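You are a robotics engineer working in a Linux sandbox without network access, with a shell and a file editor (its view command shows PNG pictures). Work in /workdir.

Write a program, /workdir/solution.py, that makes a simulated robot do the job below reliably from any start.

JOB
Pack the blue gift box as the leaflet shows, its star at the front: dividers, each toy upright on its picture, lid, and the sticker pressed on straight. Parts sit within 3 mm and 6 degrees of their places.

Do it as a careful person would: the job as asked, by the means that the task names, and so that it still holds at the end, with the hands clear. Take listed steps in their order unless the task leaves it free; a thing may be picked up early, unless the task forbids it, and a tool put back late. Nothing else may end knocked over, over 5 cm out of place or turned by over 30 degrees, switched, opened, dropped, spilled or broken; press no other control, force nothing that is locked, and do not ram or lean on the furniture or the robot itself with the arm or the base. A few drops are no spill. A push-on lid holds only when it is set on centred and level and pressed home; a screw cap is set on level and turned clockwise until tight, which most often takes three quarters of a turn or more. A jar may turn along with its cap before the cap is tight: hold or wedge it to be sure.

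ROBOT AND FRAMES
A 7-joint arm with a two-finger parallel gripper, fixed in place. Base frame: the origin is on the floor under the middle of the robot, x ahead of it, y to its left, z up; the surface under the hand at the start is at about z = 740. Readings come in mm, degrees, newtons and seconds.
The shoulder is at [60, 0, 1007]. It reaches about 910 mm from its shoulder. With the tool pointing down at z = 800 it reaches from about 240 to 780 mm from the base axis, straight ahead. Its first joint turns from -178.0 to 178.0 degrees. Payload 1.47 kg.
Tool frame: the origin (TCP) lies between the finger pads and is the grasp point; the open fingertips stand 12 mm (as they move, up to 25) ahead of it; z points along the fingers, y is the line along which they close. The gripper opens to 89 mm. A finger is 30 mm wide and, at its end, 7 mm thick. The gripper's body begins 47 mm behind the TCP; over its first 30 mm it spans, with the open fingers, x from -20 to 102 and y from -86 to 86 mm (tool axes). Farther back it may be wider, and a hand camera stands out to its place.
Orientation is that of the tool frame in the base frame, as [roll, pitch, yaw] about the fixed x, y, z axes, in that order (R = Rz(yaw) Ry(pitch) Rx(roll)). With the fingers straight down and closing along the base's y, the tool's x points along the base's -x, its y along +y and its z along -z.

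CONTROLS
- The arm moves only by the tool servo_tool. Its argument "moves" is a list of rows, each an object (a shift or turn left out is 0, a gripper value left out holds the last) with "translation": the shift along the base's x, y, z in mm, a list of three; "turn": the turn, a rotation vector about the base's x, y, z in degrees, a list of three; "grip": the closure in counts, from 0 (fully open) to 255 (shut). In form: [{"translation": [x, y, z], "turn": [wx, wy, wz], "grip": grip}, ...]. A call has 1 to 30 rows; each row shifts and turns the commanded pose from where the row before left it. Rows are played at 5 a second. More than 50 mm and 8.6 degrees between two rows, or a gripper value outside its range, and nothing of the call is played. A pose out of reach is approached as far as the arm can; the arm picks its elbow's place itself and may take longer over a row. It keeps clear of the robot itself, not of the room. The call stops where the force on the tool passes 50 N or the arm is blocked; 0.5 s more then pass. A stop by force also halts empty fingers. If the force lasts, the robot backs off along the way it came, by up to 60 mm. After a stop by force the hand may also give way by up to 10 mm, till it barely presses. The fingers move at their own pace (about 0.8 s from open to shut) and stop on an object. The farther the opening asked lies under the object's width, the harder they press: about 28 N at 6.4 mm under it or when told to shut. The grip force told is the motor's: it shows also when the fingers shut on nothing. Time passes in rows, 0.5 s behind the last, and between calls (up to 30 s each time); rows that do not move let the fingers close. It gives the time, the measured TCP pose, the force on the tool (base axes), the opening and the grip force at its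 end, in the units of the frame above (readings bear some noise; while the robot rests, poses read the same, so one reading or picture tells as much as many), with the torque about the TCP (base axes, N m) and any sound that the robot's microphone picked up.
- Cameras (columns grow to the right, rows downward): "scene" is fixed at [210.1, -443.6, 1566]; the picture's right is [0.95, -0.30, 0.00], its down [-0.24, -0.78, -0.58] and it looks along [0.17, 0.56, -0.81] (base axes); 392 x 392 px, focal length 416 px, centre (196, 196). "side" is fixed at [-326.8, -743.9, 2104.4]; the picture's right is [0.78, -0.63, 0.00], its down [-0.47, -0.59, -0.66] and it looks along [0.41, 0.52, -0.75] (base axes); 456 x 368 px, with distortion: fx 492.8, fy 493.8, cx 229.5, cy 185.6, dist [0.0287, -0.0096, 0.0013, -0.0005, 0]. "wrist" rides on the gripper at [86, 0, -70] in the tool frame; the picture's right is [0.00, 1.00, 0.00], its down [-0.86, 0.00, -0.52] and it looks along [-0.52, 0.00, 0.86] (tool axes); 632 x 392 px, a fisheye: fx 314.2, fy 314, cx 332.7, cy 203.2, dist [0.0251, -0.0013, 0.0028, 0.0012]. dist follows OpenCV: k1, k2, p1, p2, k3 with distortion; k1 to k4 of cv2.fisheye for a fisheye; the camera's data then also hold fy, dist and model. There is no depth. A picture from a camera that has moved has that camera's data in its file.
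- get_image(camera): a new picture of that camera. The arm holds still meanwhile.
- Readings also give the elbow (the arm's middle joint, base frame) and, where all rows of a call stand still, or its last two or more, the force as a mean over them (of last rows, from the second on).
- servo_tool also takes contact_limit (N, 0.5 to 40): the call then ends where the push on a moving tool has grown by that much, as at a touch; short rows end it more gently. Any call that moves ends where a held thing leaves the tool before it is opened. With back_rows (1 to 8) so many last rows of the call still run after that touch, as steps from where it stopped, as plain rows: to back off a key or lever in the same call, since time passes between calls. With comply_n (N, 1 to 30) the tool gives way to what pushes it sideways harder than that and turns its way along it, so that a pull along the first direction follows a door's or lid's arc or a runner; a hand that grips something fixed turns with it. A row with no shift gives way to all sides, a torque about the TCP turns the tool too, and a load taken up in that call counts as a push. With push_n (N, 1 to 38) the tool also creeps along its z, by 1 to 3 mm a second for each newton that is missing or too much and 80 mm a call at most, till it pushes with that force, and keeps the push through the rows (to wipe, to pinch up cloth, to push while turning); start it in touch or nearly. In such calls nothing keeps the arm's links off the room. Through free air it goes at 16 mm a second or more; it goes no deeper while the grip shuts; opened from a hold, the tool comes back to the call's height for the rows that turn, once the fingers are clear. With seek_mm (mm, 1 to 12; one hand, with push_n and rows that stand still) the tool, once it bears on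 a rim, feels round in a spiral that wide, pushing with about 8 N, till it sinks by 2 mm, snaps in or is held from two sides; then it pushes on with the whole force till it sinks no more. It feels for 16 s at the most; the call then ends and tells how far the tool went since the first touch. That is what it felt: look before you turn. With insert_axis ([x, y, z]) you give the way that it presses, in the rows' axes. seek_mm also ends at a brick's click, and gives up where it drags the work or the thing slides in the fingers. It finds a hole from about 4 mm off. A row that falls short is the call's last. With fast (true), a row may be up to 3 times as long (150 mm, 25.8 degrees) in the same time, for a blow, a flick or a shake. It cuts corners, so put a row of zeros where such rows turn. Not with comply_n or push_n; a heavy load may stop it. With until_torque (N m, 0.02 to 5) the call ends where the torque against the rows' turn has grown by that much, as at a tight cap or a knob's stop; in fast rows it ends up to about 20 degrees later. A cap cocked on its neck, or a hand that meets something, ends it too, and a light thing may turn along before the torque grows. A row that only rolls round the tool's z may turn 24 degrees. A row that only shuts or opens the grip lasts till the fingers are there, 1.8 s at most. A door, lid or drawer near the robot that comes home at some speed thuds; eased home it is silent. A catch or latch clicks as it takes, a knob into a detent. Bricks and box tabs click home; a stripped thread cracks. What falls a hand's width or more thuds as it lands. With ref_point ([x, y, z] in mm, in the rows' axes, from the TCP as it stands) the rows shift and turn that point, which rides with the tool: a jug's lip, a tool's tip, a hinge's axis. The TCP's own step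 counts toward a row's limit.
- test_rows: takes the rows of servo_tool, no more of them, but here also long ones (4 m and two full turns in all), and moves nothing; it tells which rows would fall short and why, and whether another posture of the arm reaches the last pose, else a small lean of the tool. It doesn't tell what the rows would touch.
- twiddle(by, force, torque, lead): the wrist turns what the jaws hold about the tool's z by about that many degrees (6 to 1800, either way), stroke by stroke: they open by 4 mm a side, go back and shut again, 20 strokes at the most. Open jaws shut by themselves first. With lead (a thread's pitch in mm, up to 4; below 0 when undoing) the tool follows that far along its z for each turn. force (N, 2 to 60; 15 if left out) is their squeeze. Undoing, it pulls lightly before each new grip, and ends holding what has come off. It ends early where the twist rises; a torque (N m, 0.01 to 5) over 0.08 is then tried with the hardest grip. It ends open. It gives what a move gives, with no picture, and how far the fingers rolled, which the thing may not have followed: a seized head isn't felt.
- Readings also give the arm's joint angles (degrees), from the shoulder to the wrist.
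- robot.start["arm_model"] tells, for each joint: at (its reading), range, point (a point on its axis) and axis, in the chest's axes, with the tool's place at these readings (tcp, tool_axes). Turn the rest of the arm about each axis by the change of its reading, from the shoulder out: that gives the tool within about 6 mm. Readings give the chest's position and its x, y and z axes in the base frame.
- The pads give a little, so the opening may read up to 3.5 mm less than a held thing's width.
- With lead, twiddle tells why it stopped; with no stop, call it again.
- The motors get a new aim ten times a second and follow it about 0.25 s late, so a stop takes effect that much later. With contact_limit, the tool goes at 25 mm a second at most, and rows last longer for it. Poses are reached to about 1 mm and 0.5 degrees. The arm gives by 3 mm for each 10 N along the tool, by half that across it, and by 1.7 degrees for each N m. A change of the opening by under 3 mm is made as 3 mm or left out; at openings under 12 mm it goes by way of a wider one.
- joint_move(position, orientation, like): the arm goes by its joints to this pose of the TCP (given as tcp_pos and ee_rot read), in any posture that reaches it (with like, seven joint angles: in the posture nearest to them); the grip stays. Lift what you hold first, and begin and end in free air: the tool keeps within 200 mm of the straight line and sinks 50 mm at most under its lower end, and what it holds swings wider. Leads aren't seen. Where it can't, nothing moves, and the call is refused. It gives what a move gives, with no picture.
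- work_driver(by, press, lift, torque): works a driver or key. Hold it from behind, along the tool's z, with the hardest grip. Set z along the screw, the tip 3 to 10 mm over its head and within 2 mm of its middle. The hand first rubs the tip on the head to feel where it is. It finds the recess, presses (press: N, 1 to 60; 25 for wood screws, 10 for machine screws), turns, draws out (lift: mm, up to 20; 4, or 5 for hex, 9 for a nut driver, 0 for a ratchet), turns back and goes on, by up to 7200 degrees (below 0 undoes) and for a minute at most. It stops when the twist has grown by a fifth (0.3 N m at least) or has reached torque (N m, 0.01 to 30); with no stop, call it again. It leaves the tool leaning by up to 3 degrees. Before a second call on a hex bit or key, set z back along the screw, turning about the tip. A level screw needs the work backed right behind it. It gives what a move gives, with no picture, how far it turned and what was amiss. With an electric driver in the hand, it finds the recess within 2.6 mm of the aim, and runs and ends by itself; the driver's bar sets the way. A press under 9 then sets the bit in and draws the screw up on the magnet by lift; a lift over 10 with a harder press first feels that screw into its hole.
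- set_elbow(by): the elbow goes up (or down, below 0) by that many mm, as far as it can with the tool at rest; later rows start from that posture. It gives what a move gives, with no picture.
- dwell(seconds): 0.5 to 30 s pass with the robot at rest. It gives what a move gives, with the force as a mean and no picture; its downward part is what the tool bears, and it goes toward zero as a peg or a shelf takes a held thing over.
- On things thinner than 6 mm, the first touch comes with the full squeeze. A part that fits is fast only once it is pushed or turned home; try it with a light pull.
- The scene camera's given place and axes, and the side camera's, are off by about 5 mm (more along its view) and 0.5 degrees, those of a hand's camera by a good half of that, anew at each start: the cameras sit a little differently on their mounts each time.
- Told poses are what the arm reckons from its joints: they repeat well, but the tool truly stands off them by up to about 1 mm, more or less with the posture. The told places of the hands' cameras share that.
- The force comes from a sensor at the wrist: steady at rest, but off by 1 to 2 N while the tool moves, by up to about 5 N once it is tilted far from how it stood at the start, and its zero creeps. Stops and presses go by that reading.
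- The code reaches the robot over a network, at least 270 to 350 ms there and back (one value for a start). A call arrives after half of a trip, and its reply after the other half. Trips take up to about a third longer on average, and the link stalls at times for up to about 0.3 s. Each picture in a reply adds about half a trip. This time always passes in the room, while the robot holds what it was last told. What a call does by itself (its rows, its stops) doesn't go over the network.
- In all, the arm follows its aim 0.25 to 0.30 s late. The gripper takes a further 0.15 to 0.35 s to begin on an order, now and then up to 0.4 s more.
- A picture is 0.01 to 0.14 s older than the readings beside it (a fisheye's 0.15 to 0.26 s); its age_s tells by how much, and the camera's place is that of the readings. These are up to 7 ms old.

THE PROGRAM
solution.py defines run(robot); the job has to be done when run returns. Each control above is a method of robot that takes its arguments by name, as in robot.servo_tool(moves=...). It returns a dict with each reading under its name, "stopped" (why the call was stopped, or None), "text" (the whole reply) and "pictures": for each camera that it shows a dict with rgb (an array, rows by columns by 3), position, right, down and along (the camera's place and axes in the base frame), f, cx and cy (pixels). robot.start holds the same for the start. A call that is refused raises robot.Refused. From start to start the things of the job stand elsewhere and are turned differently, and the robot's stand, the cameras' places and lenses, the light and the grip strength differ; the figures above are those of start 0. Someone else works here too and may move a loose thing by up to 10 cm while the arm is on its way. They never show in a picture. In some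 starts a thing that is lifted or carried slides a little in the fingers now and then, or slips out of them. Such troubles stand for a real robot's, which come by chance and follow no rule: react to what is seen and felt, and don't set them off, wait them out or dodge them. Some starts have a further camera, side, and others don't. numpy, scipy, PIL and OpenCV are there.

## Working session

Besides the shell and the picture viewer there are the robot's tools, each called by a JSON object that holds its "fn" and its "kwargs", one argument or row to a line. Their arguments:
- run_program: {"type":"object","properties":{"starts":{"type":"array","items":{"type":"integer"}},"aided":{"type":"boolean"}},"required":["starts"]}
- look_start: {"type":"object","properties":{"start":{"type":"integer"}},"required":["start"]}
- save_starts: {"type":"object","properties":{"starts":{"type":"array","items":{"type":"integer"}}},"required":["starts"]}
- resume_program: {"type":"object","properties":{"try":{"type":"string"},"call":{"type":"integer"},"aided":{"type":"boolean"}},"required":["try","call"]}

Start 0 reads:
time_s: 0.0
tcp_pos: [393.4, 345.4, 1073.3]
ee_rot: [-180.0, 0.0, -179.9]
contact_force: [0.0, 0.0, 0.0]
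wrist_torque: [0.0, 0.0, 0.0]
width: 88.8
grasp_force: 0.1
joint angles: [45.0, 0.2, 1.0, 99.3, 0.0, 80.5, -134.0]
elbow: [96.9, 39.1, 1300.0]
chest position: [0.0, -0.0, 1007.1]
chest axes: [[1.0, 0.0004, 0.0], [-0.0004, 1.0, 0.0], [0.0, 0.0, 1.0]]
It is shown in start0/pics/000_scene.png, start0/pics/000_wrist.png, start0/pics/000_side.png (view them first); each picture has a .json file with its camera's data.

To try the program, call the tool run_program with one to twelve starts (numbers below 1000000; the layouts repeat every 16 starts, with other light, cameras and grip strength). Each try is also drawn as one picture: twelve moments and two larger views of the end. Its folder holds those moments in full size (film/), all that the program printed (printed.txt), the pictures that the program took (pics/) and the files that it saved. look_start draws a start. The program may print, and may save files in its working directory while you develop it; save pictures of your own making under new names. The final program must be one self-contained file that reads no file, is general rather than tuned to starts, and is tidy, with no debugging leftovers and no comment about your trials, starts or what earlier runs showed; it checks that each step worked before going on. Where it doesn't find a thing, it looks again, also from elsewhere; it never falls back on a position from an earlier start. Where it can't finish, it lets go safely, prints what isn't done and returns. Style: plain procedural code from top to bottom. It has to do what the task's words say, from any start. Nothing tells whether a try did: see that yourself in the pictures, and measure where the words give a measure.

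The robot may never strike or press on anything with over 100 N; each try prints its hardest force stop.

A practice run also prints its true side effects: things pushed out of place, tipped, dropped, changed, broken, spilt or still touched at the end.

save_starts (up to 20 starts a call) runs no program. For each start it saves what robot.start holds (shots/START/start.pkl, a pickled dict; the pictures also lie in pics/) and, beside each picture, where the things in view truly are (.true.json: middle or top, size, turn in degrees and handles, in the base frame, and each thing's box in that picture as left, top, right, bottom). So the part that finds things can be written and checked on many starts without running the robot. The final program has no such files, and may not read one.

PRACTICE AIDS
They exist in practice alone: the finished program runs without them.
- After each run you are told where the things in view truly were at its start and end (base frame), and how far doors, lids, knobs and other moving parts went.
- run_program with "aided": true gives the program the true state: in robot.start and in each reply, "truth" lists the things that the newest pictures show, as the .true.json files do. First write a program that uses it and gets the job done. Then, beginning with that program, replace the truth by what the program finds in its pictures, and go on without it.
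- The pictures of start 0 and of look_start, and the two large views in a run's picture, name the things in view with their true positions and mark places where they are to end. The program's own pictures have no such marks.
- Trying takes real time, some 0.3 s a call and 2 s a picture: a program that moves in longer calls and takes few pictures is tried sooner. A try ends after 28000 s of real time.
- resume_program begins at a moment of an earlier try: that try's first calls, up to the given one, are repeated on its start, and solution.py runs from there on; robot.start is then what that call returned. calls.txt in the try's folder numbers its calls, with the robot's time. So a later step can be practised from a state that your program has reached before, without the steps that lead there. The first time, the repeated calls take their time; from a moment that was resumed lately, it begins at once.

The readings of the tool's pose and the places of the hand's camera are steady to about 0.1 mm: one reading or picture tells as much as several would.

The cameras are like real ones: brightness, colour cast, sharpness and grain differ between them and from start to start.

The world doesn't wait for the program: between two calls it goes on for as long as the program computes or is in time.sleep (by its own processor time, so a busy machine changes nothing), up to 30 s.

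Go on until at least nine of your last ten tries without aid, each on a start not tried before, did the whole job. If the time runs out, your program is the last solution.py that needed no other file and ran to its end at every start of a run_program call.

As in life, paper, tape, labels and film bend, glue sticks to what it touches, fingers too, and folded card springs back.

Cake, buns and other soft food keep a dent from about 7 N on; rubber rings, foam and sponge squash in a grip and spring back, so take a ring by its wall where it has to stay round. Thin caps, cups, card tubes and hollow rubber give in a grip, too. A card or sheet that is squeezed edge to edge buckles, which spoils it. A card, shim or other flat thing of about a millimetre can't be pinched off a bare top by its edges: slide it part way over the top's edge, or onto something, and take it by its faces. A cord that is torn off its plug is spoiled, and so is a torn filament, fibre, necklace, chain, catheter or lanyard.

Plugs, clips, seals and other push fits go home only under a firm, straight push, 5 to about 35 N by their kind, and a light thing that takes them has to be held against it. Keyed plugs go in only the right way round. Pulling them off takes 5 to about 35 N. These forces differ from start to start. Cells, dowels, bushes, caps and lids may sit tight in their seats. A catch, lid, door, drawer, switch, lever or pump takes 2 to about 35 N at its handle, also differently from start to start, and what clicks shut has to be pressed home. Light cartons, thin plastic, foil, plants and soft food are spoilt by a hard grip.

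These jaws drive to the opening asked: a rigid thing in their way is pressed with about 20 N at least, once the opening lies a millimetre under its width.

```bash
cd /workdir; ls -laR . | head -50; cat start0/pics/*.json; nproc; free -g; python3 -c "import cv2, scipy, numpy, PIL; print(cv2.__version__, scipy.__version__, numpy.__version__)"; python3 --version
```

```text
.:
total 16
drwxr-xr-x  4 agent agent 4096 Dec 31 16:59 .
drwxr-xr-x 22 root  root  4096 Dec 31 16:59 ..
drwxr-xr-x  2 agent agent 4096 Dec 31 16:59 pics
drwxr-xr-x  3 agent agent 4096 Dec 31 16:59 start0

./pics:
total 8
drwxr-xr-x 2 agent agent 4096 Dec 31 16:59 .
drwxr-xr-x 4 agent agent 4096 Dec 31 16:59 ..

./start0:
total 12
drwxr-xr-x 3 agent agent 4096 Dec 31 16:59 .
drwxr-xr-x 4 agent agent 4096 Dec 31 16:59 ..
drwxr-xr-x 2 agent agent 4096 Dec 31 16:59 pics

./start0/pics:
total 884
drwxr-xr-x 2 agent agent   4096 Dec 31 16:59 .
drwxr-xr-x 3 agent agent   4096 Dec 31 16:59 ..
-rw-r--r-- 1 agent agent    197 Jan  1  1970 000_scene.json
-rw-r--r-- 1 agent agent 244330 Jan  1  1970 000_scene.png
-rw-r--r-- 1 agent agent    277 Jan  1  1970 000_side.json
-rw-r--r-- 1 agent agent 290105 Jan  1  1970 000_side.png
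-rw-r--r-- 1 agent agent    269 Jan  1  1970 000_wrist.json
-rw-r--r-- 1 agent agent 345159 Jan  1  1970 000_wrist.png
{"position": [210.1, -443.6, 1566.0], "right": [0.9546, -0.2978, 0.0], "down": [-0.2419, -0.7756, -0.5831], "along": [0.1736, 0.5566, -0.8124], "f": 415.8, "cx": 196.0, "cy": 196.0, "age_s": 0.089}{"position": [-326.8, -743.9, 2104.4], "right": [0.7796, -0.6262, 0.0], "down": [-0.4701, -0.5852, -0.6607], "along": [0.4138, 0.5151, -0.7506], "f": 492.8, "cx": 229.5, "cy": 185.6, "fy": 493.8, "dist": [0.0287, -0.0096, 0.0013, -0.0005, 0], "model": "radial", "age_s": 0.077}{"position": [306.5, 345.1, 1143.2], "right": [-0.0023, 1.0, 0.0004], "down": [0.8559, 0.0018, 0.5171], "along": [0.5171, 0.0015, -0.8559], "f": 314.2, "cx": 332.7, "cy": 203.2, "fy": 314.0, "dist": [0.0251, -0.0013, 0.0028, 0.0012], "model": "fisheye", "age_s": 0.229}2
               total        used        free      shared  buff/cache   available
Mem:               3           0           3           0           0           3
Swap:              0           0           0
4.12.0 1.16.1 2.3.5
Python 3.13.15
```

View /workdir/start0/pics/000_scene.png

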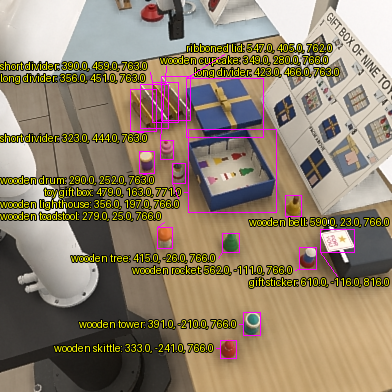

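View /workdir/start0/pics/000_wrist.png

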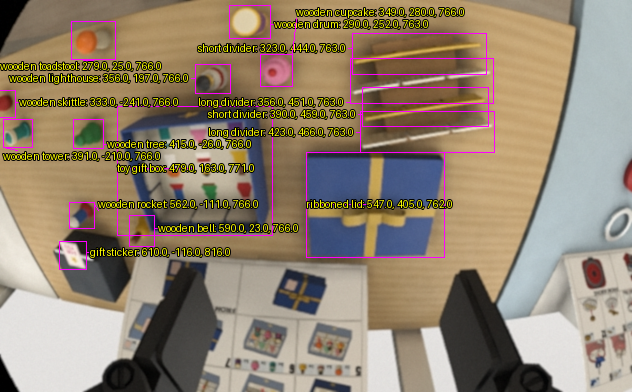

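View /workdir/start0/pics/000_side.png

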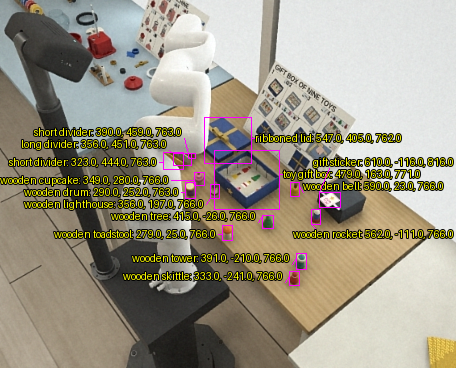

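{"fn": "save_starts", "kwargs": {
  "starts": [0,1,2,3,4,5,6,7,8,9,10,11,12,13,14,15]
}}

```text
shots/0: start.pkl, pics/000_scene.true.json, pics/000_wrist.true.json, pics/000_side.true.json
shots/1: start.pkl, pics/000_scene.true.json, pics/000_wrist.true.json, pics/000_side.true.json
shots/2: start.pkl, pics/000_scene.true.json, pics/000_wrist.true.json, pics/000_side.true.json
shots/3: start.pkl, pics/000_scene.true.json, pics/000_wrist.true.json, pics/000_side.true.json
shots/4: start.pkl, pics/000_scene.true.json, pics/000_wrist.true.json, pics/000_side.true.json
shots/5: start.pkl, pics/000_scene.true.json, pics/000_wrist.true.json, pics/000_side.true.json
shots/6: start.pkl, pics/000_scene.true.json, pics/000_wrist.true.json, pics/000_side.true.json
shots/7: start.pkl, pics/000_scene.true.json, pics/000_wrist.true.json, pics/000_side.true.json
shots/8: start.pkl, pics/000_scene.true.json, pics/000_wrist.true.json, pics/000_side.true.json
shots/9: start.pkl, pics/000_scene.true.json, pics/000_wrist.true.json, pics/000_side.true.json
shots/10: start.pkl, pics/000_scene.true.json, pics/000_wrist.true.json, pics/000_side.true.json
shots/11: start.pkl, pics/000_scene.true.json, pics/000_wrist.true.json, pics/000_side.true.json
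shots/12: start.pkl, pics/000_scene.true.json, pics/000_wrist.true.json, pics/000_side.true.json
shots/13: start.pkl, pics/000_scene.true.json, pics/000_wrist.true.json, pics/000_side.true.json
shots/14: start.pkl, pics/000_scene.true.json, pics/000_wrist.true.json, pics/000_side.true.json
shots/15: start.pkl, pics/000_scene.true.json, pics/000_wrist.true.json, pics/000_side.true.json
```

```bash
cd /workdir; ls shots/0 shots/0/pics; cat shots/0/pics/000_scene.true.json; echo; python3 -c "
import pickle
s=pickle.load(open('shots/0/start.pkl','rb'))
for k,v in s.items():
    if k=='pictures':
        for c,p in v.items():
            print(c,{a:(b if a!='rgb' else b.shape) for a,b in p.items()})
    else: print(k,v)
"
```

```text
shots/0:
pics
start.pkl

shots/0/pics:
000_scene.json
000_scene.png
000_scene.true.json
000_side.json
000_side.png
000_side.true.json
000_wrist.json
000_wrist.png
000_wrist.true.json
{"time_s": 0.0, "things": [{"name": "toy gift box", "centre": [479.0, 163.0, 771.0], "size": [176.0, 158.0, 62.0], "yaw": -89.0, "tilt": 0, "foot_top_z": [740.0, 802.0], "box": [188, 129, 276, 212]}, {"name": "long divider", "centre": [356.0, 451.0, 763.0], "size": [169.0, 3.0, 36.0], "yaw": -77.0, "tilt": 0, "foot_top_z": [745.0, 781.0], "box": [140, 84, 168, 128]}, {"name": "short divider", "centre": [323.0, 444.0, 763.0], "size": [151.0, 3.0, 36.0], "yaw": -77.0, "tilt": 0, "foot_top_z": [745.0, 781.0], "box": [130, 89, 156, 131]}, {"name": "long divider", "centre": [423.0, 466.0, 763.0], "size": [169.0, 3.0, 36.0], "yaw": -77.0, "tilt": 0, "foot_top_z": [745.0, 781.0], "box": [161, 76, 190, 120]}, {"name": "short divider", "centre": [390.0, 459.0, 763.0], "size": [151.0, 3.0, 36.0], "yaw": -77.0, "tilt": 0, "foot_top_z": [745.0, 781.0], "box": [152, 82, 178, 122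]}, {"name": "wooden skittle", "centre": [333.0, -241.0, 766.0], "size": [30.0, 30.0, 53.0], "yaw": -172.0, "tilt": 0, "foot_top_z": [740.0, 793.0], "box": [220, 340, 236, 358]}, {"name": "wooden tree", "centre": [415.0, -26.0, 766.0], "size": [36.0, 36.0, 53.0], "yaw": -120.0, "tilt": 0, "foot_top_z": [740.0, 793.0], "box": [222, 233, 239, 252]}, {"name": "wooden rocket", "centre": [562.0, -111.0, 766.0], "size": [34.0, 34.0, 53.0], "yaw": -168.0, "tilt": 0, "foot_top_z": [740.0, 793.0], "box": [299, 247, 316, 269]}, {"name": "wooden bell", "centre": [590.0, 23.0, 766.0], "size": [36.0, 36.0, 52.0], "yaw": 13.0, "tilt": 0, "foot_top_z": [740.0, 792.0], "box": [285, 195, 301, 216]}, {"name": "wooden lighthouse", "centre": [356.0, 197.0, 766.0], "size": [32.0, 32.0, 53.0], "yaw": 69.0, "tilt": 0, "foot_top_z": [740.0, 793.0], "box": [172, 163, 185, 183]}, {"name": "wooden toadstool", "centre": [279.0, 25.0, 766.0], "size": [32.0, 32.0, 52.0], "yaw": -101.0, "tilt": 0, "foot_top_z": [740.0, 792.0], "box": [157, 227, 172, 248]}, {"name": "wooden drum", "centre": [290.0, 252.0, 763.0], "size": [32.0, 32.0, 46.0], "yaw": -27.0, "tilt": 0, "foot_top_z": [740.0, 786.0], "box": [139, 151, 154, 173]}, {"name": "wooden cupcake", "centre": [349.0, 280.0, 766.0], "size": [35.0, 35.0, 52.0], "yaw": -160.0, "tilt": 0, "foot_top_z": [740.0, 792.0], "box": [160, 140, 173, 159]}, {"name": "wooden tower", "centre": [391.0, -210.0, 766.0], "size": [31.0, 31.0, 53.0], "yaw": -69.0, "tilt": 0, "foot_top_z": [740.0, 793.0], "box": [243, 312, 260, 335]}, {"name": "ribboned lid", "centre": [547.0, 405.0, 762.0], "size": [184.0, 166.0, 45.0], "yaw": -90.0, "tilt": 0, "foot_top_z": [740.0, 785.0], "box": [186, 78, 263, 137]}, {"name": "gift sticker", "centre": [610.0, -116.0, 816.0], "size": [44.0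, 56.0, 0.0], "yaw": -96.0, "tilt": 0, "foot_top_z": [815.0, 816.0], "box": [320, 229, 354, 252]}]}
stopped None
text time_s: 0.0
tcp_pos: [393.4, 345.4, 1073.3]
ee_rot: [-180.0, 0.0, -179.9]
contact_force: [0.0, 0.0, 0.0]
wrist_torque: [0.0, 0.0, 0.0]
width: 88.8
grasp_force: 0.1
joint angles: [45.0, 0.2, 1.0, 99.3, 0.0, 80.5, -134.0]
elbow: [96.9, 39.1, 1300.0]
chest position: [0.0, -0.0, 1007.1]
chest axes: [[1.0, 0.0004, 0.0], [-0.0004, 1.0, 0.0], [0.0, 0.0, 1.0]]
time_s 0.0
tcp_pos [393.4, 345.4, 1073.3]
ee_rot [-180.0, 0.0, -179.9]
contact_force [0.0, 0.0, 0.0]
wrist_torque [0.0, 0.0, 0.0]
width 88.8
grasp_force 0.1
joint angles [45.0, 0.2, 1.0, 99.3, 0.0, 80.5, -134.0]
elbow [96.9, 39.1, 1300.0]
chest position [0.0, -0.0, 1007.1]
chest axes [[1.0, 0.0004, 0.0], [-0.0004, 1.0, 0.0], [0.0, 0.0, 1.0]]
scene {'position': array([ 210.1, -443.6, 1566. ]), 'right': array([ 0.9546, -0.2978,  0.    ]), 'down': array([-0.2419, -0.7756, -0.5831]), 'along': array([ 0.1736,  0.5566, -0.8124]), 'f': 415.8, 'cx': 196.0, 'cy': 196.0, 'age_s': 0.089, 'rgb': (392, 392, 3)}
wrist {'position': array([ 306.5,  345.1, 1143.2]), 'right': array([-2.3e-03,  1.0e+00,  4.0e-04]), 'down': array([0.8559, 0.0018, 0.5171]), 'along': array([ 0.5171,  0.0015, -0.8559]), 'f': 314.2, 'cx': 332.7, 'cy': 203.2, 'fy': 314.0, 'dist': array([ 0.0251, -0.0013,  0.0028,  0.0012]), 'model': 'fisheye', 'age_s': 0.229, 'rgb': (392, 632, 3)}
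side {'position': array([-326.8, -743.9, 2104.4]), 'right': array([ 0.7796, -0.6262,  0.    ]), 'down': array([-0.4701, -0.5852, -0.6607]), 'along': array([ 0.4138,  0.5151, -0.7506]), 'f': 492.8, 'cx': 229.5, 'cy': 185.6, 'fy': 493.8, 'dist': array([ 0.0287, -0.0096,  0.0013, -0.0005,  0.    ]), 'model': 'radial', 'age_s': 0.077, 'rgb': (368, 456, 3)}
arm_model {'at': [44.99, 0.2, 1.03, 99.27, 0.01, 80.53, -134.03], 'range': [[-175.0, 175.0], [-116.0, 118.0], [-175.0, 175.0], [-3.0, 181.0], [-175.0, 175.0], [-95.0, 178.0], [-175.0, 175.0]], 'point': [[60.0, 0.0, 0.0], [60.0, 0.0, 0.0], [60.7, 0.7, 293.0], [97.2, 38.5, 292.8], [340.6, 290.8, 312.9], [340.6, 290.8, 312.9], [393.4, 345.4, 215.9]], 'axis': [[0.0, 0.0, 1.0], [-0.707, 0.7073, 0.0], [0.0025, 0.0025, 1.0], [-0.7195, 0.6945, 0.0001], [0.685, 0.7097, -0.1646], [-0.7195, 0.6945, 0.0002], [-0.0001, 0.0001, -1.0]], 'slides': [False, False, False, False, False, False, False], 'tcp': [393.4, 345.5, 66.1], 'tool_axes': [[-1.0, -0.0007, 0.0001], [-0.0007, 1.0, 0.0001], [-0.0001, 0.0001, -1.0]]}
```

```bash
cd /workdir; mkdir -p v; python3 -c "
import pickle,cv2,numpy as np
for cam in ['scene','wrist','side']:
    ims=[]
    for i in range(16):
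        s=pickle.load(open(f'shots/{i}/start.pkl','rb'))
        p=s[cam] if cam in s else s['pictures'][cam]
        ims.append(p['rgb'][:,:,::-1]); print(cam,i,p['rgb'].shape,p['position'],p['f'], s['tcp_pos'] if cam=='wrist' else '', s['ee_rot'] if cam=='wrist' else '')
    h=max(a.shape[0] for a in ims); w=max(a.shape[1] for a in ims)
    ims=[cv2.copyMakeBorder(a,0,h-a.shape[0],0,w-a.shape[1],0) for a in ims]
    cv2.imwrite(f'v/all_{cam}.png',np.vstack([np.hstack(ims[r*4:r*4+4]) for r in range(4)]))
s=pickle.load(open(f'shots/0/start.pkl','rb'))
print(s.keys())
for cam in ['scene','wrist','side']:
    p=s[cam] if cam in s else s['pictures'][cam]
    cv2.imwrite(f'v/s0_{cam}.png',cv2.resize(p['rgb'][:,:,::-1],None,fx=3,fy=3,interpolation=cv2.INTER_CUBIC))
"
```

```text
scene 0 (392, 392, 3) [ 210.1 -443.6 1566. ] 415.8  
scene 1 (392, 392, 3) [-368.8  942.7 1566.7] 538.5  
scene 2 (392, 392, 3) [-342.   454.1 1595.7] 362.1  
scene 3 (392, 392, 3) [ 561.7 -144.9 1456.2] 382.4  
scene 4 (392, 392, 3) [ 506.4 -586.6 1555.7] 538.5  
scene 5 (392, 392, 3) [-175.1 1017.7 1762. ] 514.8  
scene 6 (392, 392, 3) [ 240.9 -286.9 1587.8] 432.6  
scene 7 (392, 392, 3) [ -67.7  889.3 1872.2] 538.5  
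scene 8 (392, 392, 3) [-105.1  878.  1376.9] 448.1  
scene 9 (392, 392, 3) [  37.  -556.8 1429.6] 422.8  
scene 10 (392, 392, 3) [ 595.4 -501.3 1684.3] 538.5  
scene 11 (392, 392, 3) [ 537.3 -225.5 1507.6] 386.1  
scene 12 (392, 392, 3) [ 164.8 -414.2 1567.3] 420.7  
scene 13 (392, 392, 3) [-999.9  741.4 1956.2] 538.5  
scene 14 (392, 392, 3) [-616.8  615.  1733.8] 538.5  
scene 15 (392, 392, 3) [ 183.7  797.2 1521. ] 416.2  
wrist 0 (392, 632, 3) [ 306.5  345.1 1143.2] 314.2 [393.4, 345.4, 1073.3] [-180.0, 0.0, -179.9]
wrist 1 (392, 632, 3) [ 368.9  -81.5 1120.3] 314.2 [456.0, -80.9, 1049.8] [180.0, 0.0, -179.9]
wrist 2 (392, 632, 3) [ 356.2  250.4 1133.6] 314.2 [442.2, 249.7, 1063.4] [-180.0, 0.0, 180.0]
wrist 3 (392, 632, 3) [  -3.9  510.4 1086.5] 314.2 [82.8, 510.1, 1015.9] [179.9, -0.1, 179.8]
wrist 4 (392, 632, 3) [ -44.   372.  1061.1] 314.2 [42.6, 372.2, 990.5] [-180.0, -0.1, 179.9]
wrist 5 (392, 632, 3) [ 263.4  145.9 1098.2] 314.2 [349.6, 146.4, 1028.1] [179.9, 0.0, 180.0]
wrist 6 (392, 632, 3) [ 360.3  292.8 1071.6] 314.2 [446.1, 292.1, 1001.2] [-179.9, -0.1, -179.9]
wrist 7 (392, 632, 3) [ 288.2  367.9 1113.2] 314.2 [374.4, 368.1, 1043.3] [180.0, 0.0, -180.0]
wrist 8 (392, 632, 3) [ 342.9   21.6 1153.9] 314.2 [428.4, 21.8, 1083.5] [180.0, 0.0, 180.0]
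wrist 9 (392, 632, 3) [ 375.2  -39.8 1080.9] 314.2 [460.7, -40.1, 1010.5] [-180.0, -0.1, 179.8]
wrist 10 (392, 632, 3) [  -4.7  510.6 1130.4] 314.2 [81.1, 510.6, 1060.0] [-180.0, 0.0, -180.0]
wrist 11 (392, 632, 3) [  52.1  361.7 1099.9] 314.2 [138.9, 361.8, 1029.8] [180.0, 0.0, 180.0]
wrist 12 (392, 632, 3) [ 101.7  316.8 1159.6] 314.2 [188.2, 317.0, 1089.3] [-180.0, 0.0, -179.9]
wrist 13 (392, 632, 3) [ 369.4   85.6 1101.6] 314.2 [455.2, 85.6, 1031.3] [180.0, 0.0, 179.9]
wrist 14 (392, 632, 3) [ 223.8  377.2 1153.6] 314.2 [309.6, 377.3, 1083.3] [-180.0, 0.0, 180.0]
wrist 15 (392, 632, 3) [ 392.3   17.6 1152.7] 314.2 [479.1, 17.3, 1082.3] [180.0, 0.0, -179.9]
side 0 (368, 456, 3) [-326.8 -743.9 2104.4] 492.8  
side 1 (368, 456, 3) [-110.  1470.4 1771.1] 492.8  
side 2 (368, 456, 3) [-1089.3   493.4  1874.7] 492.8  
side 3 (368, 456, 3) [-431.8  879.6 1456.3] 435.8  
side 4 (368, 456, 3) [-435.9  779.9 1425.8] 441.6  
side 5 (368, 456, 3) [-545.4 1598.3 2341.4] 492.8  
side 6 (368, 456, 3) [  48.1 1239.  2149.4] 492.8  
side 7 (368, 456, 3) [ 512.5 -295.5 1607.6] 365.3  
side 8 (368, 456, 3) [-491.9 1414.5 1730.5] 492.8  
side 9 (368, 456, 3) [ 155.7  819.5 1429.6] 442.4  
side 10 (368, 456, 3) [-730.1  448.9 1684.3] 492.8  
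side 11 (368, 456, 3) [-688.3  650.9 1702.4] 492.8  
side 12 (368, 456, 3) [ -52.1  963.8 1815.1] 492.8  
side 13 (368, 456, 3) [-434.5  594.3 1486. ] 386.3  
side 14 (368, 456, 3) [ 482.5 -518.4 1673.9] 492.8  
side 15 (368, 456, 3) [-370.5 1109.1 2037.7] 492.8  
dict_keys(['stopped', 'text', 'time_s', 'tcp_pos', 'ee_rot', 'contact_force', 'wrist_torque', 'width', 'grasp_force', 'joint angles', 'elbow', 'chest position', 'chest axes', 'pictures', 'arm_model'])
```

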